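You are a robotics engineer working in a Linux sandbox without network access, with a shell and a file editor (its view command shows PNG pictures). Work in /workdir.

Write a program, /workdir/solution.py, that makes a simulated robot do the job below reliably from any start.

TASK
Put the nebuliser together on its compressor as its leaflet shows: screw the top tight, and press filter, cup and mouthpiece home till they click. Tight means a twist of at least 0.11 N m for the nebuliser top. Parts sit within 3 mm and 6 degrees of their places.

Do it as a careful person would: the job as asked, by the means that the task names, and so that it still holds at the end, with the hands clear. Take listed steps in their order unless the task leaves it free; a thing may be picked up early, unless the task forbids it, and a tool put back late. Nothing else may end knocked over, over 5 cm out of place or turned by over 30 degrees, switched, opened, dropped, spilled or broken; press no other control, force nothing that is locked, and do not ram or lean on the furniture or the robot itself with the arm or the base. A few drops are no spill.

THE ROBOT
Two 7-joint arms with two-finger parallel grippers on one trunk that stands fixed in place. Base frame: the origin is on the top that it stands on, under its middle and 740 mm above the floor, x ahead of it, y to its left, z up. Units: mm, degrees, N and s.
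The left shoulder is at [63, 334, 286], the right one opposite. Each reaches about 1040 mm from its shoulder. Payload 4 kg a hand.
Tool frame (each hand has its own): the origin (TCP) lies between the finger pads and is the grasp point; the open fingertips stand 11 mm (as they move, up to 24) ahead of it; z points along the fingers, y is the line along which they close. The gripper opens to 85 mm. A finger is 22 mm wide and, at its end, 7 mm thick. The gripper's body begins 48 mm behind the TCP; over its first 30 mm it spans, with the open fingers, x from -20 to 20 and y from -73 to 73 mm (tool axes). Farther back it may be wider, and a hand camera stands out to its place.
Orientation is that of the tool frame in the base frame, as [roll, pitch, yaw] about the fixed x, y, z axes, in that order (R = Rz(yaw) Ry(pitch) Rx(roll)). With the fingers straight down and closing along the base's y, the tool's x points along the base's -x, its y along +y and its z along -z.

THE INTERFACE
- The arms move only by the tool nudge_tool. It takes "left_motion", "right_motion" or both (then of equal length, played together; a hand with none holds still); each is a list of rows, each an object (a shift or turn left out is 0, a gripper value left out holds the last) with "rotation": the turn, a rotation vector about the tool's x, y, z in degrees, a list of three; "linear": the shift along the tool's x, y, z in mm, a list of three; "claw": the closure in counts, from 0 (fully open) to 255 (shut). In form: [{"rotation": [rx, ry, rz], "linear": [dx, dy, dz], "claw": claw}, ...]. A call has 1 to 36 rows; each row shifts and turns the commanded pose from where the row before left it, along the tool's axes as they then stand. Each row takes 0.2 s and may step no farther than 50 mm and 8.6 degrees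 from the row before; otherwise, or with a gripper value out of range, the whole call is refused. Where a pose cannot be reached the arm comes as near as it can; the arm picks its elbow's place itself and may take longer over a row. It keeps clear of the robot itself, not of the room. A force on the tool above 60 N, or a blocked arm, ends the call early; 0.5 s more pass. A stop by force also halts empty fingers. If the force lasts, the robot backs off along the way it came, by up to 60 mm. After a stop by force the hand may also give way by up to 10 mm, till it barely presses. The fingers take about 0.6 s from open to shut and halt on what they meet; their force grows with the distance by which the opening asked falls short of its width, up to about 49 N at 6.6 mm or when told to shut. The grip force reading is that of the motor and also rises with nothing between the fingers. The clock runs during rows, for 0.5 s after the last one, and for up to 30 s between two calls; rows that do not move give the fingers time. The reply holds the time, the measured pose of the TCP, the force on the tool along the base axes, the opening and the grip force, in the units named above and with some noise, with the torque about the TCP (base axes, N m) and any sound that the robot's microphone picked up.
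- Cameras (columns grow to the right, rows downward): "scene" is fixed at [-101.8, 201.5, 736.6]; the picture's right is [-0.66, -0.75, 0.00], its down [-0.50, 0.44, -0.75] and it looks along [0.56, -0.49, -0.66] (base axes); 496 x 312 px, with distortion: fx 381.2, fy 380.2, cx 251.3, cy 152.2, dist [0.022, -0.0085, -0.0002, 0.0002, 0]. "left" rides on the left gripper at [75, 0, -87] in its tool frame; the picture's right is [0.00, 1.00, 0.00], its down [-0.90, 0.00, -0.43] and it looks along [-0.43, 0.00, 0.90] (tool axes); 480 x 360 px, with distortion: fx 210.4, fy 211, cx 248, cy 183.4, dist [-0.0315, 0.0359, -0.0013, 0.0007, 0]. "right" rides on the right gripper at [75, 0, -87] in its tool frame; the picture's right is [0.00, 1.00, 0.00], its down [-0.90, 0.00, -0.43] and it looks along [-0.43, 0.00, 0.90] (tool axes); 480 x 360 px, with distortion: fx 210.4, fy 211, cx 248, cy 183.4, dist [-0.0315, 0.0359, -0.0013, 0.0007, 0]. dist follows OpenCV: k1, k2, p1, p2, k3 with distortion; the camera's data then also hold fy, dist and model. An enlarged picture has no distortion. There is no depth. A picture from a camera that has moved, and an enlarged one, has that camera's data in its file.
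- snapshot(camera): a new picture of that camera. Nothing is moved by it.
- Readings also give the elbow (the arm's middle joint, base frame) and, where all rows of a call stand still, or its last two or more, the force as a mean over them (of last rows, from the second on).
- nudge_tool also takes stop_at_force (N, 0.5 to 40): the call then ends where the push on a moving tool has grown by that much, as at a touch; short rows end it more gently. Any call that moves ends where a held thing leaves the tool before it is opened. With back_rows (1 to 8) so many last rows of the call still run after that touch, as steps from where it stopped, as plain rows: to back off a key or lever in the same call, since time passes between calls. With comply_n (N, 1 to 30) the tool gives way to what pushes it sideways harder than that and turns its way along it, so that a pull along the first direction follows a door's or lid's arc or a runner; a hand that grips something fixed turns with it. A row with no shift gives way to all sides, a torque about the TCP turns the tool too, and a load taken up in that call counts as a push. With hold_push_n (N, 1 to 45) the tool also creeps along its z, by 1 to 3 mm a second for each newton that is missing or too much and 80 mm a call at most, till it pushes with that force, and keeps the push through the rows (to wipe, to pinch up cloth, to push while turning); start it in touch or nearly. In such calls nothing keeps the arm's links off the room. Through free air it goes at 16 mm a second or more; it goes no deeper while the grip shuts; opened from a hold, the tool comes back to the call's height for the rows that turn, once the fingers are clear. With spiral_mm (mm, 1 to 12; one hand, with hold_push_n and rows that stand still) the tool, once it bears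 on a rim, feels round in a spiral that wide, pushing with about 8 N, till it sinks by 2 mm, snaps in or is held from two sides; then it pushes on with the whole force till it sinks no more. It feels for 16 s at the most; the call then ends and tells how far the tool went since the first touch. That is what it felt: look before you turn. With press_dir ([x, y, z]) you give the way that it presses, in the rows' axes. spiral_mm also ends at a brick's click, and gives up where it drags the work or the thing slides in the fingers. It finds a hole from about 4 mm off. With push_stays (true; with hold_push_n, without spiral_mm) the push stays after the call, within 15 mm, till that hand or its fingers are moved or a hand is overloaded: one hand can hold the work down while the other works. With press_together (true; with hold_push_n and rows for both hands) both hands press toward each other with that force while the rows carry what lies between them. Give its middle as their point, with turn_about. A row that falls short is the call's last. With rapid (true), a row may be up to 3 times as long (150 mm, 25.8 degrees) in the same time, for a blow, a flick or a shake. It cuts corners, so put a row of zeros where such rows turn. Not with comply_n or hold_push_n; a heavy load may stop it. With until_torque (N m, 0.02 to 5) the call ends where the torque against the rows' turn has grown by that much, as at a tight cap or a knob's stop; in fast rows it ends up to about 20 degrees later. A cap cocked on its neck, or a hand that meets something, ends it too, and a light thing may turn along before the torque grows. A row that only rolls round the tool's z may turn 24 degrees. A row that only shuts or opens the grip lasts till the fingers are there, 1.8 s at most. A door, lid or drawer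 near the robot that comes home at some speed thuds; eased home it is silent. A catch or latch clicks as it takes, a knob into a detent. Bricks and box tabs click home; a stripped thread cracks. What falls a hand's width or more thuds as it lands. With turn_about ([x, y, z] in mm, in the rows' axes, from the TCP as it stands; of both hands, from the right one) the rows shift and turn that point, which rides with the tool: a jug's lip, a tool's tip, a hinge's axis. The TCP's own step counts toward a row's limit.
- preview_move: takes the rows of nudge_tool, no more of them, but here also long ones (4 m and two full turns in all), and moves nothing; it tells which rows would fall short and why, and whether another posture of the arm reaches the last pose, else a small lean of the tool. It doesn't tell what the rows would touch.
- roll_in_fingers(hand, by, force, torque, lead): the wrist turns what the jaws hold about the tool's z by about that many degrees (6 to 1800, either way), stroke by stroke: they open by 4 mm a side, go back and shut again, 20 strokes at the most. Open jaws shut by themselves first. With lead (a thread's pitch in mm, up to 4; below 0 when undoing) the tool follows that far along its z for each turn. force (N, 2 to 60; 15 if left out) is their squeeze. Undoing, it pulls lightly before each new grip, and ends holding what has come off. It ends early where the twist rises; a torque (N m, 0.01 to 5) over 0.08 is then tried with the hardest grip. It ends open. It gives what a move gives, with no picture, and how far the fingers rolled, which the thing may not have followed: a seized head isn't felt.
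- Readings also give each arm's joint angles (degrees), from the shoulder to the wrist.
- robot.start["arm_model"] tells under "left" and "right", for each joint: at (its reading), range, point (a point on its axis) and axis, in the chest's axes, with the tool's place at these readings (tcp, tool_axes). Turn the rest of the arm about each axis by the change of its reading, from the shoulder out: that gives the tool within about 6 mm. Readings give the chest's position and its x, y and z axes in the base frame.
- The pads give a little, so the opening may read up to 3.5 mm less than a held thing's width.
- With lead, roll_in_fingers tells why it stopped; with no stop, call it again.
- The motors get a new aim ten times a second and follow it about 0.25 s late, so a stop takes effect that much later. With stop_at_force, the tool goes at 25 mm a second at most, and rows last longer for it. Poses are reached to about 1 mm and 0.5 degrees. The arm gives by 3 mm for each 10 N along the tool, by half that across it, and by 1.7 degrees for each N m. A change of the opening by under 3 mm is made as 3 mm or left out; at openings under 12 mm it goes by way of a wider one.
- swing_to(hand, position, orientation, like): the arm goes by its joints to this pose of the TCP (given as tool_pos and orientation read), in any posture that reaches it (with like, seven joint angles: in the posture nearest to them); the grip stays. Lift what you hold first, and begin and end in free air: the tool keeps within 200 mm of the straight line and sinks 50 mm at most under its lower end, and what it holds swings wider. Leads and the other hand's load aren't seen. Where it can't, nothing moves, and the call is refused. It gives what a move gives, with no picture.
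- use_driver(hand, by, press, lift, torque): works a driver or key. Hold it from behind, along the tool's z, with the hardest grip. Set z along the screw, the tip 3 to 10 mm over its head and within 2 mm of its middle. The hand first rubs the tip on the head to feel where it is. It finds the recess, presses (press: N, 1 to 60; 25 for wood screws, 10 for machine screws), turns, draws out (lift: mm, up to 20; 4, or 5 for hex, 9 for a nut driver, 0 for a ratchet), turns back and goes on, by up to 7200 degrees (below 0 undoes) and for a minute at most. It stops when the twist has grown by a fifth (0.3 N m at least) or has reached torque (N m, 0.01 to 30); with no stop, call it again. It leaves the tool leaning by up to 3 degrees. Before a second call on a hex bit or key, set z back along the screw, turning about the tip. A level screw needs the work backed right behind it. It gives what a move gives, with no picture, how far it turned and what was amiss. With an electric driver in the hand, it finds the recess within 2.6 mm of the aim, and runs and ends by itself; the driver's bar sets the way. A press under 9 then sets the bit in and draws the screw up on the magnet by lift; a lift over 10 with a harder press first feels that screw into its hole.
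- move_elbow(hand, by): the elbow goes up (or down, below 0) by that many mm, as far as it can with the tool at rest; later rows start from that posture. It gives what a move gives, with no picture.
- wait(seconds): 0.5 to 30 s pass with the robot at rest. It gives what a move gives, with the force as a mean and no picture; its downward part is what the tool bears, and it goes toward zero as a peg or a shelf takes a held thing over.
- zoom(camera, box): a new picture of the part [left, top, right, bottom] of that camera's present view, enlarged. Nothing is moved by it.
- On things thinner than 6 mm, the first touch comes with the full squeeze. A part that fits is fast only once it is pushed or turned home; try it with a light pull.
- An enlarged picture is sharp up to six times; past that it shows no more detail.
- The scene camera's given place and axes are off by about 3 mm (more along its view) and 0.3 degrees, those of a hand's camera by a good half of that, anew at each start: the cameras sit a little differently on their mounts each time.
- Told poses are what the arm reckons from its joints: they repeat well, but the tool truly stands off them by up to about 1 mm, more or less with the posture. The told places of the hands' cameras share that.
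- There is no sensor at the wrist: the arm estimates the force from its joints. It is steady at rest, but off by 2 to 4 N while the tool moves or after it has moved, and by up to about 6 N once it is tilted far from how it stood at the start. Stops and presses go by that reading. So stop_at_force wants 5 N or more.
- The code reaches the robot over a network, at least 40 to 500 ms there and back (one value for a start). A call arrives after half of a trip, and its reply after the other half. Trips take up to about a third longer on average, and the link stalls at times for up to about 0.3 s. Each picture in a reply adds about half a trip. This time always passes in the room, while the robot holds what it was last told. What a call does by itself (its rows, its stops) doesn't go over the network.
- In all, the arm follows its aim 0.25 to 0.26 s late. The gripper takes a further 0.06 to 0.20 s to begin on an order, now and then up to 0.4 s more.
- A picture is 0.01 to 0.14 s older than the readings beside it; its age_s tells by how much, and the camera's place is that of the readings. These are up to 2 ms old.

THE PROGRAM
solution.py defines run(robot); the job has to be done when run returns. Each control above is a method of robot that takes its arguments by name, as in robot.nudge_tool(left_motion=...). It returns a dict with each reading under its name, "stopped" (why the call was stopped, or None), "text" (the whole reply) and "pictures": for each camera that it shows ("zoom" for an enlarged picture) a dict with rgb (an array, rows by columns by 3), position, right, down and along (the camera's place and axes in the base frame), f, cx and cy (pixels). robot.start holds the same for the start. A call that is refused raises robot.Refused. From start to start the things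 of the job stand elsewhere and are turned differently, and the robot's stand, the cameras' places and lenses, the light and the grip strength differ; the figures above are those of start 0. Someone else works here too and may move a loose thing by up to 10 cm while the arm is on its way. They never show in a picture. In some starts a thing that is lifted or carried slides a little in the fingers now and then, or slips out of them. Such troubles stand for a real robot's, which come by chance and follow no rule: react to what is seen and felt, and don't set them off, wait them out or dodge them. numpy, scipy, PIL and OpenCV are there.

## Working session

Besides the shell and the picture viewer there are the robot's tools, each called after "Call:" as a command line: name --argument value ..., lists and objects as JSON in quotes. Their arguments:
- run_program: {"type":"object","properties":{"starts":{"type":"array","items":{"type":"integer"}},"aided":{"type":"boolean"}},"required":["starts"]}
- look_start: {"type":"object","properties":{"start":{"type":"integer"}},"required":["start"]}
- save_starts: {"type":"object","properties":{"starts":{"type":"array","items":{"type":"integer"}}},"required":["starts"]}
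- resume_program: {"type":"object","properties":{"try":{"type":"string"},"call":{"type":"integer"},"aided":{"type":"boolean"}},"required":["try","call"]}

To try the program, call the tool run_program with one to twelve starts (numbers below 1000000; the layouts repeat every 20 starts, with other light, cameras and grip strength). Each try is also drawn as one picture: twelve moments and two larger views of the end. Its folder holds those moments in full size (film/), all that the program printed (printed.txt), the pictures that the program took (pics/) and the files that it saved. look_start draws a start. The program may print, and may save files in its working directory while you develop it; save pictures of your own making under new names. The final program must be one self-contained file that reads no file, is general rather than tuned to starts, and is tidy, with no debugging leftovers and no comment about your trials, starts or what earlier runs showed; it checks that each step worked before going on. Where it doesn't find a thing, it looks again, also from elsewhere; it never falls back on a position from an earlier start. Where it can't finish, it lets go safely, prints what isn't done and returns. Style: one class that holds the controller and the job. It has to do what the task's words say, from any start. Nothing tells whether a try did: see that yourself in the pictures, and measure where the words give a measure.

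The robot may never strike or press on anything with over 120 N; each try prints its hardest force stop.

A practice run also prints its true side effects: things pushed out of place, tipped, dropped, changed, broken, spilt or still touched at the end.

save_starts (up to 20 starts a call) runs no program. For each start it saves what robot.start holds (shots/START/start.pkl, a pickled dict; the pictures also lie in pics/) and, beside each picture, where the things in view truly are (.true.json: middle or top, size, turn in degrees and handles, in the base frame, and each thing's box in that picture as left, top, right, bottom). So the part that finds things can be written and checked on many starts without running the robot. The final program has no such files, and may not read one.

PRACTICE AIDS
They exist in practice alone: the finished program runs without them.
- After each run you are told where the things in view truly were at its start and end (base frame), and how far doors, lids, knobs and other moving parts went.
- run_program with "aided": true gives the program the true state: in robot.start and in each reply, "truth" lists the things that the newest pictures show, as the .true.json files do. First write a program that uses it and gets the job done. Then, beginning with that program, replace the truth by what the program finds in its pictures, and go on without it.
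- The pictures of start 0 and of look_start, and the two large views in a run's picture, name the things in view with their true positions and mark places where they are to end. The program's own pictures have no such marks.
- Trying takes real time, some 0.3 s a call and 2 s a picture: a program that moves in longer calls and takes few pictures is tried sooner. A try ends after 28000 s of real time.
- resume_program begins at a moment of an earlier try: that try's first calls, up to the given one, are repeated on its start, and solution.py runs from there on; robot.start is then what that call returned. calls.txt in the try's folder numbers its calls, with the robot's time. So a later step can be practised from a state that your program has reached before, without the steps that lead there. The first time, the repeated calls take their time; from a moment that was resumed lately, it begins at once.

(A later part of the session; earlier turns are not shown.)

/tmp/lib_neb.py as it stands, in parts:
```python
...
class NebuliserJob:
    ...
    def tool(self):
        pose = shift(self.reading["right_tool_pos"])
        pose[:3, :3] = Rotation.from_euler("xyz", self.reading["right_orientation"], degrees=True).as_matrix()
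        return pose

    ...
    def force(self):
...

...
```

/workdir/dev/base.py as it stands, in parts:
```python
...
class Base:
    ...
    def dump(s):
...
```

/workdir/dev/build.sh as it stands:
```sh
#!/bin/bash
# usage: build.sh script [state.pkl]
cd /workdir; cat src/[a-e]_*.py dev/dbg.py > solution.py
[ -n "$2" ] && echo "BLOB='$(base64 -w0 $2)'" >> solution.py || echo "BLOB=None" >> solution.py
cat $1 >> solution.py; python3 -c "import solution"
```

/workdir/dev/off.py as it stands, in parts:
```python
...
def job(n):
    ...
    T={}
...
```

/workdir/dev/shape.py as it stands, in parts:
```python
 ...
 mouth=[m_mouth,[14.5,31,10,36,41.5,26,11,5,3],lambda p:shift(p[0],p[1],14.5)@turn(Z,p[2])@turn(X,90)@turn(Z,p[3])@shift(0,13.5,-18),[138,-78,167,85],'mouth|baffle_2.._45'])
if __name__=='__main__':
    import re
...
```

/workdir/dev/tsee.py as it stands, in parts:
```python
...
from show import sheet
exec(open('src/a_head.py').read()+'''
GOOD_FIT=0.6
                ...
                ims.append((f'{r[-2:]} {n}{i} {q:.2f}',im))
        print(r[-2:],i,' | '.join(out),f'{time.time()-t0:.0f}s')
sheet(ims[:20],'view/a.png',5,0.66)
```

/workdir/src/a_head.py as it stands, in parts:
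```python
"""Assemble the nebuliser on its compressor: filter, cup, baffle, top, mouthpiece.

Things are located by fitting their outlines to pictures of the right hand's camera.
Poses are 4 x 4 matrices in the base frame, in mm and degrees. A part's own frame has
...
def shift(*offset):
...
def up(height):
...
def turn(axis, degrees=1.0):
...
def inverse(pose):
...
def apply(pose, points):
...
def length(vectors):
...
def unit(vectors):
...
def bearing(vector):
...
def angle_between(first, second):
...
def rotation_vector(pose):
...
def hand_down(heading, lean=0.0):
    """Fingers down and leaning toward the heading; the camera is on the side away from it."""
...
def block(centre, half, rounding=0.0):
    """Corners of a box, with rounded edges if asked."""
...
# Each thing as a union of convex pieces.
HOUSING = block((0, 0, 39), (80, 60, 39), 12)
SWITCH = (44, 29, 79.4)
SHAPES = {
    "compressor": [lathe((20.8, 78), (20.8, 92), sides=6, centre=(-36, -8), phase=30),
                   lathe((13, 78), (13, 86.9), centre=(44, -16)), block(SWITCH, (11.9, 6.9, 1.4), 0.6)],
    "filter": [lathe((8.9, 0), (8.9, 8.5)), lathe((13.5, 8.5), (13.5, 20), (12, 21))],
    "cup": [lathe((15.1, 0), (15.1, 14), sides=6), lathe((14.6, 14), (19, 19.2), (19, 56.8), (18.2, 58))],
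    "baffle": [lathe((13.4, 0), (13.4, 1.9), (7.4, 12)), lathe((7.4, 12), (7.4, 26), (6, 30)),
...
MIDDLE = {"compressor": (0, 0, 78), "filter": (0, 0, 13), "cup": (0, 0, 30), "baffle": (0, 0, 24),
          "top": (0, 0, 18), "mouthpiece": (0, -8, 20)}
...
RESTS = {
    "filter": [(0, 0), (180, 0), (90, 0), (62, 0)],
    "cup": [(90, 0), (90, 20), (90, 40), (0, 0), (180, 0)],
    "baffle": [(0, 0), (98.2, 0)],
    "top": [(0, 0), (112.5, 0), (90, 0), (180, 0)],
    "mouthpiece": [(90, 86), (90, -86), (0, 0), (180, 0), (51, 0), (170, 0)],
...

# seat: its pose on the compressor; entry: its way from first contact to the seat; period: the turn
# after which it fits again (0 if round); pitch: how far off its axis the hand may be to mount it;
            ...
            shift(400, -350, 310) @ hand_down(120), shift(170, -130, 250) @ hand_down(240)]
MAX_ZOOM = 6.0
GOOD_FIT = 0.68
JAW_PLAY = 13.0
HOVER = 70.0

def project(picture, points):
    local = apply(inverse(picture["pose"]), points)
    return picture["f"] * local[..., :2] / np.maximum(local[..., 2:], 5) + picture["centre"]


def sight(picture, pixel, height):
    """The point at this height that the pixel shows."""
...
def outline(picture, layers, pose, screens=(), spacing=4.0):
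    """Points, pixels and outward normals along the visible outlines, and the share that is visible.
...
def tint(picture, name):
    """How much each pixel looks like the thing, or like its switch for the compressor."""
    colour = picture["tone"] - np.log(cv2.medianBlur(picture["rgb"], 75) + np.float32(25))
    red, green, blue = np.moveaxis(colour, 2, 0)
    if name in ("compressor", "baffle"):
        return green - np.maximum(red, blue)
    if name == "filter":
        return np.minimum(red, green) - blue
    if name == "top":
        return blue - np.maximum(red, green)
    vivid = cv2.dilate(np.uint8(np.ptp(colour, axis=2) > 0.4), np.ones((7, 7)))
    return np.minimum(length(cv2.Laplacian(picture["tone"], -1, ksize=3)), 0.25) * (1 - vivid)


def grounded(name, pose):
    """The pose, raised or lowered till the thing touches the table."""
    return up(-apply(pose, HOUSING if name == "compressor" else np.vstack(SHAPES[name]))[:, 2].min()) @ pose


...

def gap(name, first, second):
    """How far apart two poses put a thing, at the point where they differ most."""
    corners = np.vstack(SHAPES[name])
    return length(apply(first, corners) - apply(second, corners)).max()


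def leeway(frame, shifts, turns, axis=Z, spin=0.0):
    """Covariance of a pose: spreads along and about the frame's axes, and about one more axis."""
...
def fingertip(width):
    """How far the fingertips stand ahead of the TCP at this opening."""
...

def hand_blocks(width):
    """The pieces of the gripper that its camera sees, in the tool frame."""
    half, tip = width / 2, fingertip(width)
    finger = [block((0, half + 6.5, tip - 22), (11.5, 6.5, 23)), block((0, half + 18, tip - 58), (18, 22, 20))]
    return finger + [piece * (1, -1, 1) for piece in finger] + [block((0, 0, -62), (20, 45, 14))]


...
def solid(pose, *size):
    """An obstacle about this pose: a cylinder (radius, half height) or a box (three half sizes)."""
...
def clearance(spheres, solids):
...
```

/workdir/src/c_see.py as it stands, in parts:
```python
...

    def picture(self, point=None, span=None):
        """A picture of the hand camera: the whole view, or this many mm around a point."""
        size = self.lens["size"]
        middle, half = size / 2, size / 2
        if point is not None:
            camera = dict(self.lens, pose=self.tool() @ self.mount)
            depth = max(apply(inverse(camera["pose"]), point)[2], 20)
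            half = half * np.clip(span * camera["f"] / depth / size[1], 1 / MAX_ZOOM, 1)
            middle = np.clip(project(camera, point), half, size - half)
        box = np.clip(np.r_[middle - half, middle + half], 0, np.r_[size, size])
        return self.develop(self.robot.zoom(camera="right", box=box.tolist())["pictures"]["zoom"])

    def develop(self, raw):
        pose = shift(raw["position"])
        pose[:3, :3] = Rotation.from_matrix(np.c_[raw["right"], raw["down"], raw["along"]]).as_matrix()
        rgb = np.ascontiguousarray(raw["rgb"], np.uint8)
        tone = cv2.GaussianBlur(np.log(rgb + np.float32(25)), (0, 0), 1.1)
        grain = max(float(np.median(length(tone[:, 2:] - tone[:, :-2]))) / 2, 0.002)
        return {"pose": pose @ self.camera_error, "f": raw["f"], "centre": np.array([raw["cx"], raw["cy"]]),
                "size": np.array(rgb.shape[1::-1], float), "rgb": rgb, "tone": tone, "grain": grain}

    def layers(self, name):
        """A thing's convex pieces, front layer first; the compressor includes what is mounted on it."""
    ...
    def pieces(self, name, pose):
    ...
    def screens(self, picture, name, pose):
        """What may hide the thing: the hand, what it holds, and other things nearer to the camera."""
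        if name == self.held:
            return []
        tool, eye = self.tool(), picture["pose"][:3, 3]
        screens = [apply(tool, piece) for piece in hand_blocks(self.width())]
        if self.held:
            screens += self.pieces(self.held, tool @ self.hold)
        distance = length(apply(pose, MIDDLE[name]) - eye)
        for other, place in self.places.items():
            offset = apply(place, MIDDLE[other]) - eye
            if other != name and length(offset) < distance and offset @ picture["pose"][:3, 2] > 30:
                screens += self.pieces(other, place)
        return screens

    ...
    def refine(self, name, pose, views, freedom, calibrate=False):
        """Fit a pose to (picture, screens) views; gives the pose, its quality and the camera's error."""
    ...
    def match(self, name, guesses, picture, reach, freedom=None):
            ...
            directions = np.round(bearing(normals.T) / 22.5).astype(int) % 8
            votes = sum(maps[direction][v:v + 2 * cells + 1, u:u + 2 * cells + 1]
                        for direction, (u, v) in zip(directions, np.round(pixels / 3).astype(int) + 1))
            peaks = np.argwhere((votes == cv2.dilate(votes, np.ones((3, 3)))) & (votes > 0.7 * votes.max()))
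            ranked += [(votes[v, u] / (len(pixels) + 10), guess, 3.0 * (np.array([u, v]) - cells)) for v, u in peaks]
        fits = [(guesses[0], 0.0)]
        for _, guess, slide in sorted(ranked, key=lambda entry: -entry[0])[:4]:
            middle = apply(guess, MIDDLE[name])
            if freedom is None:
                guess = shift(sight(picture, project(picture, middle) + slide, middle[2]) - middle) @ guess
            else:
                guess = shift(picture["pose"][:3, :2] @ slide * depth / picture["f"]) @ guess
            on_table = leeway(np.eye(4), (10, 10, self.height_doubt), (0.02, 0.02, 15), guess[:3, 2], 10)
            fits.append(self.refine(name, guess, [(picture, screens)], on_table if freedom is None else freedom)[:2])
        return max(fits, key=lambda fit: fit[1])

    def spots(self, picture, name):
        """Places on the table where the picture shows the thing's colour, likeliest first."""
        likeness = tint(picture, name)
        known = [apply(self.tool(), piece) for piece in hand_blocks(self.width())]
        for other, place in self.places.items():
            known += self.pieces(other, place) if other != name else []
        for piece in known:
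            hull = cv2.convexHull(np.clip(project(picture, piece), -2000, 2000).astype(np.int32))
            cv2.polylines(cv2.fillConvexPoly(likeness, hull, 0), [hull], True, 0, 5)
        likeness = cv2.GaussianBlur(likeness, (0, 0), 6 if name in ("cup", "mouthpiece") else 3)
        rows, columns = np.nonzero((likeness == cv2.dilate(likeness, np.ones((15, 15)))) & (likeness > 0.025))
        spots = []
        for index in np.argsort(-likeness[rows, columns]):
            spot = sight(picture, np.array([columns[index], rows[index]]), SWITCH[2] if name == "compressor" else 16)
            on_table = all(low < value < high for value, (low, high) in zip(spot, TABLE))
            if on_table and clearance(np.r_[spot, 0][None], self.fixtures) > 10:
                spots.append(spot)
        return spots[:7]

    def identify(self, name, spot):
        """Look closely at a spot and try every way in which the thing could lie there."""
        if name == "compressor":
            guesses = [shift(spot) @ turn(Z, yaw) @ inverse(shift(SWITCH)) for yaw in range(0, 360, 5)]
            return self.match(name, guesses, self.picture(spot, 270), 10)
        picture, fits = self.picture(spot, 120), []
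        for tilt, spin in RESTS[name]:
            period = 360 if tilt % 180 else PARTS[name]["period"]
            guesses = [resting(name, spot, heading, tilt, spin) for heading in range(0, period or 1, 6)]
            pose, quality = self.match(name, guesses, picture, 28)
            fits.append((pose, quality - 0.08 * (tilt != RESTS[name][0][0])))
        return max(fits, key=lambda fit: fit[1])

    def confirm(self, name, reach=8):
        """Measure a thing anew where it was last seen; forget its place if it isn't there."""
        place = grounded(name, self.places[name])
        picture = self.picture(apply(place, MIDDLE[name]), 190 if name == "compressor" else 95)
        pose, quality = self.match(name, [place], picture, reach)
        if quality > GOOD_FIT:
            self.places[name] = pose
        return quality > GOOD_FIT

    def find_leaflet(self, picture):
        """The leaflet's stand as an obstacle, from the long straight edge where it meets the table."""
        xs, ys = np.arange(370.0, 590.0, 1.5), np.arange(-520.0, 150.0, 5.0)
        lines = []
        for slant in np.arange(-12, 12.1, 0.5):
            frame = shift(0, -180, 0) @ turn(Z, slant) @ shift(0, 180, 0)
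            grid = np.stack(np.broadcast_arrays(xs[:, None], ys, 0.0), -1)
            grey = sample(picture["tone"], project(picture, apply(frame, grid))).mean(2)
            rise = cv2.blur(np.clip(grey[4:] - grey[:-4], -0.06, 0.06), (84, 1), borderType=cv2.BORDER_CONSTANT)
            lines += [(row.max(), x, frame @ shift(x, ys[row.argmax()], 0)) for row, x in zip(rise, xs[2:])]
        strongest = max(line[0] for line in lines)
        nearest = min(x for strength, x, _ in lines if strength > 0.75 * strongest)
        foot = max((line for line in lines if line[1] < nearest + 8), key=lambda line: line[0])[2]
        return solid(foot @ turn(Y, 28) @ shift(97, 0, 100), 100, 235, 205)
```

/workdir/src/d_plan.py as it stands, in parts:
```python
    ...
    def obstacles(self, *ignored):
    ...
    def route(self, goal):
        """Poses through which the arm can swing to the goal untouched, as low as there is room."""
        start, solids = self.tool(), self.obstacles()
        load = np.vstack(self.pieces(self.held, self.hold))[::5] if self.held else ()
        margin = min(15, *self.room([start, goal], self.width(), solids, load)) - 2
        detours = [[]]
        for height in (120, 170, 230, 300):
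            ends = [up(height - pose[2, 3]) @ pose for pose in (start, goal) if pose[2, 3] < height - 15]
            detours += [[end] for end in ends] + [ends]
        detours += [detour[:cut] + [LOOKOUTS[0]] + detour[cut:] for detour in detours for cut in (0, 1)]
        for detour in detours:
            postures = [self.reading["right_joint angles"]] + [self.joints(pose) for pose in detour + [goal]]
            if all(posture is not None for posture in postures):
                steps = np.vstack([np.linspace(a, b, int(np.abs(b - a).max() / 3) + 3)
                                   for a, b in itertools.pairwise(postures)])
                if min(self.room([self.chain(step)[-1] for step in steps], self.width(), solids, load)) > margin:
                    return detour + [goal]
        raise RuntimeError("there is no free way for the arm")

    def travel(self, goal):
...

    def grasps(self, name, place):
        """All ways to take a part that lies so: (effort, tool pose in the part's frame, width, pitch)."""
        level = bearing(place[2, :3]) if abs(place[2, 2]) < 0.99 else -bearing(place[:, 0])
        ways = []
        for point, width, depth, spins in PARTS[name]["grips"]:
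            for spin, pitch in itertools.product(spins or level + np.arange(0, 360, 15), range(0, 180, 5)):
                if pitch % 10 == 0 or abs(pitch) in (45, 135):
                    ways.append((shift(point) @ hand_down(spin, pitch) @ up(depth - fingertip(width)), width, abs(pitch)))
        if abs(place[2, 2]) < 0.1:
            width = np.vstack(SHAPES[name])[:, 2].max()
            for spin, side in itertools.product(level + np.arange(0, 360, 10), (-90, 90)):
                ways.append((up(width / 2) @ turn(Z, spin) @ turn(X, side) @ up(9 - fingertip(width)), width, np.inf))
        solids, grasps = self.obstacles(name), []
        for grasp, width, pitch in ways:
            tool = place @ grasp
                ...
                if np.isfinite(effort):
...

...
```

```bash
cd /workdir && mkdir -p old && cp -r src old/src_v1 && python3 - <<'E'
s=open('src/a_head.py').read()
s=s.replace("pictures of the right hand's camera","pictures of the working hand's camera")
a=s.index("# seat: its pose"); b=s.index("def project(")
s=s[:a]+'''# The parts in the leaflet's order. seat: pose on the compressor; entry: way from first contact to the seat;
# proud: how far over the seat it comes to rest unpressed; period: the turn after which it fits again (0 if
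# round); pitch: how far off its axis the hand may be to mount it; press: opening of the fingers that press it
# home; grips: (point on the part, width, how far the fingertips pass the point, spins that are possible).
PARTS = {
    "filter": {"seat": shift(44, -16, 78.5), "entry": 9, "proud": 1.4, "period": 0, "pitch": 0, "press": 0,
               "grips": [((0, 0, 14.5), 27, 7, None)]},
    "cup": {"seat": shift(-36, -8, 78) @ turn(Z, 30), "entry": 14, "proud": 1.4, "period": 60, "pitch": 50,
            "press": 28, "grips": [((0, 0, 39), 38, 9, None)]},
    "baffle": {"seat": shift(-36, -8, 98), "entry": 38, "proud": 0, "period": 0, "pitch": 0,
               "grips": [((0, 0, 48), 12, 7, None)]},
    "top": {"seat": shift(-36, -8, 124.5), "entry": 16, "proud": 4.5, "period": 0, "pitch": 0,
            "grips": [((0, 0, 9), 45, 7, None)]},
    "mouthpiece": {"seat": shift(-36, -8, 145), "entry": 25, "proud": 1.4, "period": 360, "pitch": 50, "press": 0,
                   "grips": [((0, 0, 20), 29, 9, (90, 270)), ((0, -13.6, 25), 56, 7, (0, 180))]},
}
THREAD_TURN = 540.0
THREAD_LEAD = 3.0
TIGHT_TWIST = 0.2
PRESS_LIMIT = 52.0

TABLE = ((-20, 570), (-520, 170))
# What the hands keep out of: the trunk, the camera's mast, the wall and the workplace on the left.
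SURROUNDINGS = [(shift(0, 0, 0), (72, 45, 130)), (shift(-40, 20, 0), (60, 45, 1000)),
                (shift(850, 0, 0), (200, 1500, 1500)), (shift(0, 480, 0), (1500, 200, 1500)),
                (shift(0, 330, 0), (1500, 200, 90)), (shift(564, 330, 43) @ turn(Y, 28), (100, 260, 205))]
PARKS = {"left": shift(330, 380, 400) @ hand_down(70), "right": shift(250, -640, 400) @ hand_down(150)}
LOOKOUTS = [shift(400, -200, 320) @ hand_down(180), shift(230, -110, 290) @ hand_down(180),
            shift(290, -360, 290) @ hand_down(180), shift(330, 0, 310) @ hand_down(200),
            shift(400, -350, 310) @ hand_down(120), shift(170, -130, 260) @ hand_down(240)]
MAX_ZOOM = 6.0
GOOD_FIT = 0.68
FAIR_FIT = 0.5
JAW_PLAY = 13.0
HOVER = 70.0


'''+s[b:]
a=s.index("def grounded("); b=s.index("def gap(")
s=s[:a]+'''def lowest(name, pose):
    return apply(pose, HOUSING if name == "compressor" else np.vstack(SHAPES[name]))[:, 2].min()


def grounded(name, pose):
    """The pose, brought into touch with the table or the compressor's deck if it is nearly so."""
    drop = min(-lowest(name, pose), DECK - lowest(name, pose), key=abs)
    return up(drop) @ pose if abs(drop) < 10 else pose


def resting(name, place, heading, tilt, spin):
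    """The pose of a part that lies on this place with its middle over it."""
    pose = shift(place) @ turn(Z, heading) @ turn(X, tilt) @ turn(Z, spin) @ inverse(shift(MIDDLE[name]))
    return up(place[2] - lowest(name, pose)) @ pose


def levelled(name, pose):
    """The pose without that turn about its own axis which makes no odds to the fingers."""
    if PARTS[name]["period"] == 360:
        return pose
    return pose @ turn(Z, bearing(pose[2] if abs(pose[2, 2]) < 0.99 else pose[0]))


'''+s[b:]
s=s.replace('''HOUSING = block((0, 0, 39), (80, 60, 39), 12)''','''DECK = 78.0
HOUSING = block((0, 0, DECK / 2), (80, 60, DECK / 2), 12)''')
s=s.replace('''    vivid = cv2.dilate(''','''    if name == "clutter":
        return np.ptp(colour, axis=2) - 0.3
    vivid = cv2.dilate(''')
s=s.replace('''def hand_blocks(width):''','''def lowest_fingertip(tool, width):
    return apply(tool, block((0, 0, fingertip(width)), (11, width / 2 + 10, 0)))[:, 2].min()


def hand_blocks(width):''')
open('src/a_head.py','w').write(s)
E
cat > src/b_ctl.py <<'E'
class NebuliserJob:
    """One arm does the work while the other waits aside. A step that fails raises RuntimeError."""

    def __init__(self, robot):
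        self.robot = robot
        self.reading = dict(robot.start)
        self.random = np.random.default_rng(0)
        self.hand, self.idle_hand = "right", "left"
        self.aim = self.tool()
        self.camera_error = np.eye(4)
        self.calibrated = False
        self.arms = {hand: self.measure_arm(hand) for hand in PARKS}
        foot = shift(self.arms["right"]["shoulder"][:2], 0)
        self.fixtures = [solid(pose, *size) for pose, size in SURROUNDINGS]
        self.fixtures += [solid(foot, 52, 700), solid(foot @ up(270), 75, 80)]
        self.clutter = []
        self.places = {}
        self.mounted = {}
        self.done = []
        self.held = None
        self.hold = None
        self.hold_width = 0.0
        self.clicked = False
        self.screwed = 0.0
        self.setbacks = 0

    # ------------------------------------------------------------------ the arm

    def order(self, control, **arguments):
        try:
            reply = getattr(self.robot, control)(**arguments)
        except self.robot.Refused as refusal:
            raise RuntimeError(f"{control} was refused: {refusal}") from refusal
        self.reading.update(reply)
        self.clicked |= any(sound in reply["text"].partition("heard:")[2] for sound in ("snap", "click"))
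        return reply

    def sense(self, quantity):
        return np.array(self.reading[f"{self.hand}_{quantity}"])

    def width(self):
        return float(self.sense("width"))

    def tool(self, hand=None):
        hand = hand or self.hand
        pose = shift(self.reading[f"{hand}_tool_pos"])
        pose[:3, :3] = Rotation.from_euler("xyz", self.reading[f"{hand}_orientation"], degrees=True).as_matrix()
        return pose

    def chain(self, joints, hand=None):
        """How each link is moved from the arm model's posture, and last the pose of the tool."""
        model = self.robot.start["arm_model"][hand or self.hand]
        links = [shift(self.robot.start["chest position"])]
        for angle, start, point, axis in zip(joints, model["at"], np.array(model["point"]), model["axis"]):
            joint = turn(axis, angle - start)
            joint[:3, 3] = point - joint[:3, :3] @ point
            links.append(links[-1] @ joint)
        tool = shift(model["tcp"])
        tool[:3, :3] = np.transpose(model["tool_axes"])
        return links[1:] + [links[-1] @ tool]

    def measure_arm(self, hand):
        """Link lengths and senses of the joints, taken from the arm standing straight up, and its camera."""
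        model = self.robot.start["arm_model"][hand]
        *links, tool = self.chain(np.zeros(7), hand)
        points = np.array([apply(link, point) for link, point in zip(links, model["point"])])
        senses = [np.sign((link[:3, :3] @ axis).sum()) for link, axis in zip(links, model["axis"])]
        lens = self.develop(self.robot.start["pictures"][hand])
        return {"shoulder": np.r_[points[0, :2], points[1, 2]], "lengths": np.diff([*points[1::2, 2], tool[2, 3]]),
                "senses": np.array(senses), "flange": tool[:3, :3], "range": np.array(model["range"]),
                "lens": lens, "mount": inverse(self.tool(hand)) @ lens["pose"]}

    def joints(self, pose, hand=None):
        """Joint angles for a tool pose with the elbow up, or None if it isn't well within reach."""
        arm = self.arms[hand or self.hand]
        upper, fore, wrist = arm["lengths"]
        reach = pose[:3, 3] - wrist * pose[:3, 2] - arm["shoulder"]
        cosine = (reach @ reach - upper ** 2 - fore ** 2) / (2 * upper * fore)
        if abs(cosine) > 0.95:
            return None
        elbow = np.degrees(np.arccos(cosine))
        shoulder = angle_between(unit(reach), Z) - bearing((upper + fore * cosine, fore * np.sqrt(1 - cosine ** 2)))
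        rest = (turn(Z, bearing(reach)) @ turn(Y, shoulder + elbow))[:3, :3].T @ pose[:3, :3] @ arm["flange"].T
        joints = arm["senses"] * (bearing(reach), shoulder, 0, elbow, bearing(rest[:, 2]),
                                  angle_between(rest[:, 2], Z), bearing(rest[2] * (-1, 1, 1)))
        within = (joints > arm["range"][:, 0] + 3).all() and (joints < arm["range"][:, 1] - 3).all()
        return joints if within and abs(joints[5]) > 10 and abs(joints[0]) < 125 else None

    def facing(self, point, hand=None):
        """The heading of a hand over this point with its wrist in the middle of its range."""
        return bearing(self.arms[hand or self.hand]["shoulder"] - point)

    def reaches(self, point, hand):
        return self.joints(shift(point) @ hand_down(self.facing(point, hand)), hand) is not None

    def swing(self, goal, hand=None):
        """Go through free air by the joints, in legs over which none of them turns far."""
        hand = hand or self.hand
        start, end = np.array(self.reading[f"{hand}_joint angles"]), self.joints(goal, hand)
        postures = np.linspace(start, end, int(np.abs(end - start).max() / 140) + 2)[1:]
        for posture, pose in zip(postures, [self.chain(posture, hand)[-1] for posture in postures[:-1]] + [goal]):
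            angles = Rotation.from_matrix(pose[:3, :3]).as_euler("xyz", degrees=True)
            reply = self.order("swing_to", hand=hand, position=pose[:3, 3].tolist(), orientation=angles.tolist(),
                               like=posture.tolist())
            if hand == self.hand:
                self.aim = self.tool() if reply["stopped"] else pose
            if reply["stopped"]:
                raise RuntimeError(f"the {hand} arm was stopped on its way")

    def glide(self, pose, stride=20.0, twist=8.0, settle=1, **options):
        """Move the tool along a straight line, by so many mm and degrees a row; tells if it was stopped."""
        motion = inverse(self.aim) @ pose
        spin = rotation_vector(motion)
        count = int(np.clip(np.ceil(max(length(motion[:3, 3]) / stride, length(spin) / twist)), 1, 36 - settle))
        rows = [{"linear": (turn(spin, -index / count) @ motion[:, 3] / count)[:3].tolist(),
                 "rotation": (spin / count).tolist()} for index in range(count)]
        reply = self.nudge(rows + [{}] * settle, **options)
        self.aim = self.tool() if reply["stopped"] or "out of reach" in reply["text"] else pose
        return bool(reply["stopped"])

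    def nudge(self, rows, **options):
        return self.order("nudge_tool", **{f"{self.hand}_motion": rows}, **options)

    def approach(self, pose):
        if self.glide(pose, settle=2, stop_at_force=10):
            raise RuntimeError("the hand met something on its way")

    def jaws(self, width):
        self.nudge([{"claw": round(np.interp(width, (0, 24.8, 38.9, 52.2, 64.8, 85), (255, 180, 140, 100, 60, 0)))}])

    def gripping(self):
        return self.width() > 5 and self.sense("gripper_force") > 8

E
python3 - <<'E'
s=open('/workdir/src/c_see.py').read()
a=s.index("    def picture("); b=s.index("    def develop(")
s=s[:a]+'''    def picture(self, point=None, span=None):
        """A picture of the hand's camera: the whole view, or this many mm around a point."""
        arm, tool = self.arms[self.hand], self.tool()
        size = arm["lens"]["size"]
        middle, half = size / 2, size / 2
        if point is not None:
            camera = dict(arm["lens"], pose=tool @ arm["mount"])
            depth = max(apply(inverse(camera["pose"]), point)[2], 20)
            half = half * np.clip(span * camera["f"] / depth / size[1], 1 / MAX_ZOOM, 1)
            middle = np.clip(project(camera, point), half, size - half)
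        box = np.clip(np.r_[middle - half, middle + half], 0, np.r_[size, size])
        picture = self.develop(self.order("zoom", camera=self.hand, box=box.tolist())["pictures"]["zoom"])
        picture["hand"] = [apply(tool, piece) for piece in hand_blocks(self.width())]
        picture["hand"] += self.pieces(self.held, tool @ self.hold) if self.held else []
        return picture

'''+s[b:]
s=s.replace('''        tool, eye = self.tool(), picture["pose"][:3, 3]
        screens = [apply(tool, piece) for piece in hand_blocks(self.width())]
        if self.held:
            screens += self.pieces(self.held, tool @ self.hold)
''','''        screens, eye = list(picture["hand"]), picture["pose"][:3, 3]
''')
s=s.replace('''            if freedom is None:
                guess = shift(sight(picture, project(picture, middle) + slide, middle[2]) - middle) @ guess
            else:
                guess = shift(picture["pose"][:3, :2] @ slide * depth / picture["f"]) @ guess
            on_table = leeway(np.eye(4), (10, 10, self.height_doubt), (0.02, 0.02, 15), guess[:3, 2], 10)
            fits.append(self.refine(name, guess, [(picture, screens)], on_table if freedom is None else freedom)[:2])
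''','''            offset, spread = picture["pose"][:3, :2] @ slide * depth / picture["f"], freedom
            if freedom is None:
                level = sight(picture, project(picture, middle) + slide, middle[2]) - middle
                offset = level if length(level) < 3 * length(offset) else offset * (1, 1, 0)
                spread = leeway(np.eye(4), (10, 10, 0.1 if self.calibrated else 1), (0.02, 0.02, 15), guess[:3, 2], 10)
            fits.append(self.refine(name, shift(offset) @ guess, [(picture, screens)], spread)[:2])
''')
a=s.index("    def spots("); b=s.index("    def find_leaflet(")
s=s[:a]+'''    def spots(self, picture, name):
        """Places just over the table or the deck where the picture shows the thing's colour, likeliest first."""
        likeness, known = tint(picture, name), list(picture["hand"])
        for other, place in self.places.items():
            known += [apply(place, piece) for piece in self.layers(other)[0]]
        for piece in known:
            hull = cv2.convexHull(np.clip(project(picture, piece), -2000, 2000).astype(np.int32))
            cv2.polylines(cv2.fillConvexPoly(likeness, hull, 0), [hull], True, 0, 5)
        compressor = self.places.get("compressor")
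        if compressor is not None:
            hull = cv2.convexHull(np.clip(project(picture, apply(compressor, HOUSING)), -2000, 2000).astype(np.int32))
            cv2.polylines(likeness, [hull], True, 0, 9)
        likeness = cv2.GaussianBlur(likeness, (0, 0), 6 if name in ("cup", "mouthpiece") else 3)
        rows, columns = np.nonzero((likeness == cv2.dilate(likeness, np.ones((15, 15)))) & (likeness > 0.025))
        spots = []
        for pixel in np.c_[columns, rows][np.argsort(-likeness[rows, columns])]:
            spot = sight(picture, pixel, SWITCH[2] if name == "compressor" else SPOT_HEIGHT)
            above = sight(picture, pixel, DECK + SPOT_HEIGHT)
            if compressor is not None and (np.abs(apply(inverse(compressor), above)) < HOUSING.max(0))[:2].all():
                spot = above
            on_table = all(low < value < high for value, (low, high) in zip(spot, TABLE))
            if on_table and clearance(np.r_[spot, 0][None], self.fixtures) > 10:
                spots.append(spot)
        return spots

    def identify(self, name, spot):
        """Look closely at a spot and try every way in which the thing could lie there."""
        if name == "compressor":
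            guesses = [shift(spot) @ turn(Z, yaw) @ inverse(shift(SWITCH)) for yaw in range(0, 360, 5)]
            return self.match(name, guesses, self.picture(spot, 270), 10)
        picture, place, fits = self.picture(spot, 120), spot - SPOT_HEIGHT * Z, []
        for tilt, spin in RESTS[name]:
            period = 360 if tilt % 180 else PARTS[name]["period"]
            guesses = [resting(name, place, heading, tilt, spin) for heading in range(0, period or 1, 6)]
            pose, quality = self.match(name, guesses, picture, 28)
            fits.append((pose, quality - 0.08 * (tilt != RESTS[name][0][0])))
        return max(fits, key=lambda fit: fit[1])

    def confirm(self, name, reach=8):
        """Measure a thing anew where it was last seen; forget its place if it isn't there."""
        place = grounded(name, self.places.pop(name))
        picture = self.picture(apply(place, MIDDLE[name]), 190 if name == "compressor" else 95)
        pose, quality = self.match(name, [place], picture, reach)
        if quality > (FAIR_FIT if gap(name, pose, place) < 4 else GOOD_FIT):
            self.places[name] = pose
        return name in self.places

    def locate(self, name, reach=8):
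        if not self.confirm(name, reach):
            raise RuntimeError(f"the {name} is no longer where it was")
        return self.places[name]

'''+s[b:]
open('/workdir/src/c_see.py','w').write(s+"\n")
s=open('/workdir/src/a_head.py').read()
s=s.replace("MAX_ZOOM = 6.0\n","MAX_ZOOM = 6.0\nSPOT_HEIGHT = 16.0\n")
open('/workdir/src/a_head.py','w').write(s)

s=open('/workdir/src/d_plan.py').read()
s=s.replace('self.reading["right_joint angles"]','self.sense("joint angles")')
a=s.index("    def grasps(")
s=s[:a]+'''    def grasps(self, name, place, steepest=180):
        """The ways to take a part that lies so, with the hand so far off its axis at most: (effort, tool, width)."""
        pitches = [pitch for pitch in (*range(-180, 180, 10), -135, -45, 45, 135) if abs(pitch) <= steepest]
        ways = [(shift(point) @ hand_down(spin, pitch) @ up(depth - fingertip(width)), width, 15 * (-70 < pitch < 0))
                for point, width, depth, spins in PARTS[name]["grips"]
                for spin, pitch in itertools.product(spins or range(0, 360, 15), pitches)]
        if abs(place[2, 2]) < 0.1 and steepest >= 90:
            width = np.vstack(SHAPES[name])[:, 2].max()
            ways += [(up(width / 2) @ turn(Z, spin) @ turn(X, side) @ up(9 - fingertip(width)), width, 10)
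                     for spin, side in itertools.product(range(0, 360, 10), (-90, 90))]
        frame, floor, solids, grasps = levelled(name, place), lowest(name, place), self.obstacles(name), []
        for grasp, width, dislike in ways:
            tool = frame @ grasp
            if tool[2, 2] < -0.55 and abs(tool[2, 1]) < 0.3:
                tool = up(max(floor + 2.5 - lowest_fingertip(tool, width), 0)) @ tool
                grasps.append((self.effort(tool, tool @ up(-HOVER), width, solids) + dislike, tool, width))
        return sorted((grasp for grasp in grasps if np.isfinite(grasp[0])), key=lambda grasp: grasp[0])

    def best_seat(self, name, hold, width, leeway_pitch=1):
        """(effort, pose on the compressor) of the handiest among a part's equally good seats, if held so."""
        part = PARTS[name]
        if angle_between(hold[:3, 2], -Z) > part["pitch"] + leeway_pitch:
            return np.inf, None
        solids, seats = self.obstacles(name), []
        for yaw in range(0, 360, part["period"] or 15):
            seat = part["seat"] @ turn(Z, yaw)
            tool = self.places["compressor"] @ seat @ inverse(hold)
            seats.append((self.effort(up(3) @ tool, up(part["entry"] + HOVER / 2) @ tool, width, solids), seat))
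        return min(seats, key=lambda seat: seat[0])

    def best_grasp(self, name):
        """The easiest grasp, counting in whether the part has to be laid down again: (tool, width) or None."""
        def cost(grasp):
            effort, tool, width = grasp
            hold = inverse(tool) @ self.places[name]
            onward = self.best_seat(name, hold, width)[0]
            onward = onward if np.isfinite(onward) else 25 + angle_between(hold[:3, 2], -Z) / 3
            return effort + onward + 3 * self.setbacks * self.random.random()

        grasps = self.grasps(name, self.places[name])
        return min(grasps, key=cost)[1:] if grasps else None

    def free_spots(self):
        """Places on the table with room around them and in easy reach, best first."""
        solids, shoulder, hand = self.obstacles(), self.arms["right"]["shoulder"], self.tool()[:3, 3]

        def merit(spot):
            free = clearance(np.array([[*spot, 10, 0], [*spot, 100, 20]]), solids)
            reach = sum(self.reaches(np.r_[spot, 30], arm) for arm in self.arms)
            return min(free, 90) + min(length(spot - shoulder[:2]) - 275, 0) + 10 * reach - length(spot - hand[:2]) / 25

        spots = []
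        for spot in sorted(np.mgrid[140:461:20, -340:21:20].reshape(2, -1).T, key=merit, reverse=True):
            if all(length(spot - other) > 55 for other in spots) and clearance(np.array([[*spot, 10, 0]]), solids) > 45:
                spots.append(spot)
        return [np.r_[spot, 0] for spot in spots[:5]]

    def stopover(self):
        """A pose on the table in which the held part can be left and from which it can be taken better."""
        name, grasp, width = self.held, inverse(self.hold), self.width()
        handiest_tilt = 90 if name == "cup" else 0

        def strain(rest):
            tool = resting(name, np.zeros(3), 0, *rest) @ grasp
            if tool[2, 2] > -0.5 or lowest_fingertip(tool, width) < 1:
                return np.inf
            return abs(rest[0] - handiest_tilt) / 3 + angle_between(tool[:3, 2], -Z) ** 2 / 200 + 60 * abs(tool[2, 1])

        rolls = [0] if PARTS[name]["period"] == 360 else range(0, 360, 3)
        rest = min(((tilt, spin + roll) for tilt, spin in RESTS[name] for roll in rolls), key=strain)
        solids, choices = self.obstacles(), []
        for (rank, spot), heading in itertools.product(enumerate(self.free_spots()), range(0, 360, 30)):
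            place = resting(name, spot, heading, *rest)
            effort = self.effort(up(3) @ place @ grasp, place @ grasp @ up(-HOVER), width, solids)
            if np.isfinite(effort):
                onward = self.grasps(name, place, max(rest[0] - 40, 0))
                choices.append((effort + (onward[0][0] if onward else 60) + 2 * rank, place))
        if not choices:
            raise RuntimeError(f"there is no room to lay the {name} down")
        return min(choices, key=lambda choice: choice[0])[1]

'''
open('/workdir/src/d_plan.py','w').write(s)
E
cat > src/e_job.py <<'E'
    # ------------------------------------------------------------------ handling

    def change_hands(self):
        self.travel(LOOKOUTS[0])
        self.swing(PARKS[self.hand])
        self.hand, self.idle_hand = self.idle_hand, self.hand
        self.camera_error, self.calibrated = np.eye(4), False
        self.swing(LOOKOUTS[0])

    def missing(self):
        names = sorted(SHAPES, key=lambda name: name in ("cup", "mouthpiece"))
        return [name for name in names if name not in (*self.places, *self.mounted, self.held)]

    def survey(self, *wanted):
        """Look the table over, from more places if need be, until everything is found."""
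        overview = None
        for lookout in LOOKOUTS:
            if self.joints(lookout) is None or (overview and not self.missing()):
                continue
            self.travel(lookout)
            picture = self.picture()
            overview = overview or picture
            for name, place in list(self.places.items()):
                if outline(picture, self.layers(name), place, self.screens(picture, name, place))[3] > 0.7:
                    self.confirm(name, 12)
            for name in self.missing():
                for spot in self.spots(picture, name)[:6]:
                    pose, quality = self.identify(name, spot)
                    if quality > GOOD_FIT:
                        self.places[name] = pose
                        break
        self.clutter = [solid(shift(spot[:2], 0), 26, 13) for spot in self.spots(overview, "clutter")]
        for name in self.missing():
            if name in wanted:
                raise RuntimeError(f"the {name} is nowhere to be seen")

    def calibrate(self):
        """Find how the hand's camera sits on its mount from three views of the compressor."""
        place, views = grounded("compressor", self.places["compressor"]), []
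        middle = apply(place, MIDDLE["compressor"])
        for aside, height in ((-85, 200), (85, 200), (0, 290)):
            height += 40 * ("cup" in self.mounted)
            self.travel(shift(middle[:2], height) @ hand_down(self.facing(middle) + aside) @ shift(-20, 0, 0))
            self.order("wait", seconds=0.5)
            picture = self.picture(middle, 170)
            views.append((picture, self.screens(picture, "compressor", place)))
        freedom = leeway(np.eye(4), (10, 10, 0.01), (0.01, 0.01, 5))
        pose, quality, error = self.refine("compressor", place, views, freedom, calibrate=True)
        if quality < FAIR_FIT:
            raise RuntimeError("the views of the compressor don't agree")
        self.places["compressor"], self.camera_error, self.calibrated = pose, error, True

    def check_hold(self):
        """Make sure that the part is still between the fingers, and see whether it has slid."""
        name, tool = self.held, self.tool()
        if not self.gripping():
            raise RuntimeError(f"the {name} has slipped out of the hand")
        expected = tool @ self.hold
        picture = self.picture(apply(expected, MIDDLE[name]), 95)
        pinch = up(fingertip(self.width()) - 8)
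        guesses = [tool @ pinch @ turn(Y, tip) @ inverse(pinch) @ self.hold for tip in sorted(range(-40, 41, 5), key=abs)]
        freedom = leeway(tool, (4, 0.5, 4), (0.7, 8, 0.7), expected[:3, 2], 4)
        pose, quality = self.match(name, guesses, picture, 15, freedom)
        if quality > FAIR_FIT and gap(name, pose, expected) > 2.2:
            self.hold = inverse(tool) @ pose

    def pick(self, name, tool, width):
        grasp = inverse(levelled(name, self.places[name])) @ tool
        self.jaws(width + JAW_PLAY)
        self.travel(tool @ up(-HOVER))
        for back, reach in ((HOVER / 2, 12), (0, 5)):
            self.approach(levelled(name, self.locate(name, reach)) @ grasp @ up(-back))
        place = self.locate(name, 3)
        self.jaws(width - 8)
        if not self.gripping() or abs(self.width() - width) > 5:
            raise RuntimeError(f"the fingers didn't get the {name}")
        place = self.places.pop(name) if self.confirm(name, 4) else place
        self.held, self.hold = name, inverse(self.tool()) @ place
        self.glide(self.aim @ up(-HOVER / 2))
        self.check_hold()

    def let_go(self):
        self.jaws(self.width() + JAW_PLAY)
        self.held = None
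        self.glide(self.aim @ up(-HOVER))

    def lay_down(self):
        name, place = self.held, self.stopover()
        self.travel(up(HOVER / 2) @ place @ inverse(self.hold))
        self.check_hold()
        self.approach(up(8) @ place @ inverse(self.hold))
        self.glide(up(-4) @ place @ inverse(self.hold), stride=1.5, stop_at_force=6)
        self.places[name] = place
        self.let_go()
        self.confirm(name, 12)

    def insert(self, seat):
        """Set the held part into its place, as far as it goes without force."""
        name, part = self.held, PARTS[self.held]

        def above(height):
            return up(height) @ self.places["compressor"] @ seat @ inverse(self.hold)

        def stands_out():
            return self.tool()[2, 3] - above(part["proud"])[2, 3]

        self.travel(above(part["entry"] + HOVER / 2))
        for _ in range(4):
            self.locate("compressor")
            self.check_hold()
            goal = above(part["entry"] + 4)
            if gap(name, self.aim @ self.hold, goal @ self.hold) < 0.6:
                break
            self.approach(goal)
        self.clicked = False
        self.glide(above(part["proud"] - 6), stride=2, stop_at_force=8)
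        self.locate("compressor")
        if stands_out() > 3 and self.gripping():
            self.nudge([{}] * 3, hold_push_n=9, spiral_mm=3, press_dir=(-self.tool()[2, :3]).tolist())
            self.aim = self.tool()
        if not self.gripping() or abs(stands_out()) > 3:
            self.glide(up(part["entry"] + 15 - stands_out()) @ self.aim, stride=6)
            raise RuntimeError(f"the {name} didn't go into its place")
        self.mounted[name] = seat @ up(part["proud"])
        self.let_go()

    def come_over(self, name, height, width):
        """Hover over a mounted part and look; gives the upright pose with the fingertips at this height on it."""
        def pose():
            point = apply(self.places["compressor"] @ PARTS[name]["seat"], (0, 0, height + fingertip(width)))
            return shift(point) @ hand_down(self.facing(point))

        self.travel(up(HOVER) @ pose())
        self.locate("compressor")
        self.inspect(name)
        return pose()

    def inspect(self, name):
        """Look whether a part that was let go sits in its place."""
        expected = self.places["compressor"] @ self.mounted[name]
        picture = self.picture(apply(expected, MIDDLE[name]), 95)
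        pose, quality = self.match(name, [expected], picture, 4, leeway(expected, (0.1, 0.1, 3), (0.1, 0.1, 8)))
        return pose, quality

    def press(self, name):
        """Push a part home with the fingertips, harder step by step, until it clicks."""
        width = PARTS[name]["press"]
        home = self.come_over(name, np.vstack(SHAPES[name])[:, 2].max(), width)
        self.jaws(width)
        self.approach(up(6) @ home)
        self.locate("compressor", 3)
        unloaded = self.sense("ft_force")
        self.glide(home, stride=3, settle=2)
        for _ in range(14):
            push = self.sense("ft_force") - unloaded
            if self.clicked or push[2] > PRESS_LIMIT or self.tool()[2, 3] < home[2, 3] - 4:
                break
            self.glide(shift(0.2 * push[:2], -3) @ self.aim, stride=3, settle=2)
        height = self.tool()[2, 3] - home[2, 3]
        self.glide(up(5) @ home, stride=8)
        self.glide(up(HOVER) @ home)
        if abs(height) > (2.5 if self.clicked else 0.6):
            raise RuntimeError(f"the {name} didn't click home")

    def screw(self):
        """Turn the top down stroke by stroke, the last bit in small steps, until the twist stays high."""
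        _, width, _, _ = PARTS["top"]["grips"][0]
        home = self.come_over("top", 2, width)
        before, twists = self.places["compressor"], [0, 0]

        def pose(angle, push=0.0):
            return up(THREAD_LEAD * max(THREAD_TURN - self.screwed, 0) / 360 - push) @ home @ turn(Z, angle)

        self.jaws(width + JAW_PLAY)
        self.approach(pose(0))
        for _ in range(7):
            angle, resisted = -80, False
            self.glide(pose(angle))
            self.locate("compressor", 3)
            self.jaws(0)
            if abs(self.width() - width) > 4:
                raise RuntimeError("the fingers didn't get the top")
            self.glide(pose(angle, 2))
            while angle < 80:
                step = 5 if resisted else max(min(80 - angle, THREAD_TURN - 45 - self.screwed), 5)
                self.screwed += step
                resisted |= self.glide(pose(angle + step, 2), twist=min(step / 2, 6), **({"until_torque": 0.35} if step > 5 else {}))
                reached = rotation_vector(inverse(home) @ self.aim)[2].round()
                self.screwed, angle = self.screwed + reached - angle - step, reached
                twists.append(self.sense("ft_torque")[2])
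                dragged = angle_between(self.locate("compressor")[:3, 0], before[:3, 0])
                if dragged > 2.5 or min(twists[-1], np.mean(twists[-3:])) > TIGHT_TWIST:
                    self.let_go()
                    return
            self.glide(pose(angle))
            self.jaws(width + JAW_PLAY)
        raise RuntimeError("the top doesn't get tight")

    # ------------------------------------------------------------------ the job

    def advance(self, name):
        """Do the next things that this part needs, as far as they go in one run."""
        self.survey("compressor", name)
        if not self.calibrated:
            self.calibrate()
        if not self.held:
            seat = apply(self.places["compressor"] @ PARTS[name]["seat"], PARTS[name]["grips"][0][0]) + 20 * Z
            loose = name not in self.mounted
            grasp = self.best_grasp(name) if loose else None
            within_reach = not loose or self.reaches(apply(self.places[name], MIDDLE[name]), self.idle_hand)
            if (loose and not grasp) or (within_reach and not self.reaches(seat, self.hand)):
                return self.change_hands()
            if loose:
                self.pick(name, *grasp)
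        if self.held:
            effort, seat = self.best_seat(name, self.hold, self.width(), 12)
            if np.isinf(effort):
                return self.lay_down()
            self.insert(seat)
        if "press" in PARTS[name]:
            self.press(name)
        elif name == "top":
            self.screw()
        self.mounted[name] = PARTS[name]["seat"]
        self.inspect(name)
        self.done.append(name)

    def back_off(self):
        """Get the hand clear after a setback; a part that it carries stays in it."""
        if self.held and not self.gripping():
            self.held = None
        if not self.held and self.gripping():
            self.jaws(self.width() + JAW_PLAY)
        if self.tool()[2, 3] < 240:
            self.glide(up(HOVER / 2) @ self.aim if self.held else self.aim @ up(-HOVER))
        if "compressor" not in self.places and self.tool()[2, 3] < 240:
            self.glide(up(250 - self.aim[2, 3]) @ self.aim)

    def run(self):
        self.swing(PARKS[self.idle_hand], self.idle_hand)
        self.swing(LOOKOUTS[0])
        self.fixtures.append(self.find_leaflet(self.picture()))
        for name in PARTS:
            self.setbacks = 0
            for _ in range(10):
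                try:
                    self.advance(name)
                except RuntimeError as setback:
                    print(f"{name}: {setback}")
                    self.setbacks += 1
                    self.back_off()
                if name in self.done:
                    break
            else:
                break
        self.travel(LOOKOUTS[0])
        print("done:", self.done)
E
cat > dev/dbg.py <<'E'


import pickle, time, base64, sys, traceback
from PIL import Image, ImageDraw
np.set_printoptions(precision=2, suppress=True, linewidth=170)
def P6(M): return np.r_[M[:3,3],rotation_vector(M)].round(2)
class Dbg(NebuliserJob):
    calls=0
    def log(s,*a):
        with open('log.txt','a') as f: print(f"[{s.calls} {s.reading['clock']:.0f}s]",*a,file=f)
    def order(s,control,**kw):
        r=NebuliserJob.order(s,control,**kw); s.calls+=1; h=s.hand
        ex=[l[:110] for l in r['text'].split('\n') if not l.startswith(('left_','right_','chest','clock','right joints','left joints'))]
        if control=='zoom':
            s.tr={t['name'].split()[-1]:t for t in r.get('truth',[])}
            if 'heard' in r['text']: s.log('zoom',ex)
            return r
        R=s.reading; s.line=' '.join(map(str,[R[h+'_tool_pos'],R[h+'_orientation'],'F',R[h+'_ft_force'],'Tz',R[h+'_ft_torque'][2],'w',R[h+'_width'],R[h+'_gripper_force'],ex or '']))
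        s.log(control[:5],''.join(k[:4]+' ' for k in kw if k not in('right_motion','left_motion','position','orientation','like','hand')),s.line); return r
    def draw(s,name,pose,q,picture,tag):
        im=picture['rgb'].copy()
        for a in outline(picture,s.layers(name),pose,s.screens(picture,name,pose))[1]: cv2.circle(im,(int(round(a[0])),int(round(a[1]))),1,(255,0,0),-1)
        Image.fromarray(im).save(f'm{s.calls:03d}_{name[:4]}_{tag}{q*100:.0f}.jpg',quality=85)
    def match(s,name,guesses,picture,*a,**k):
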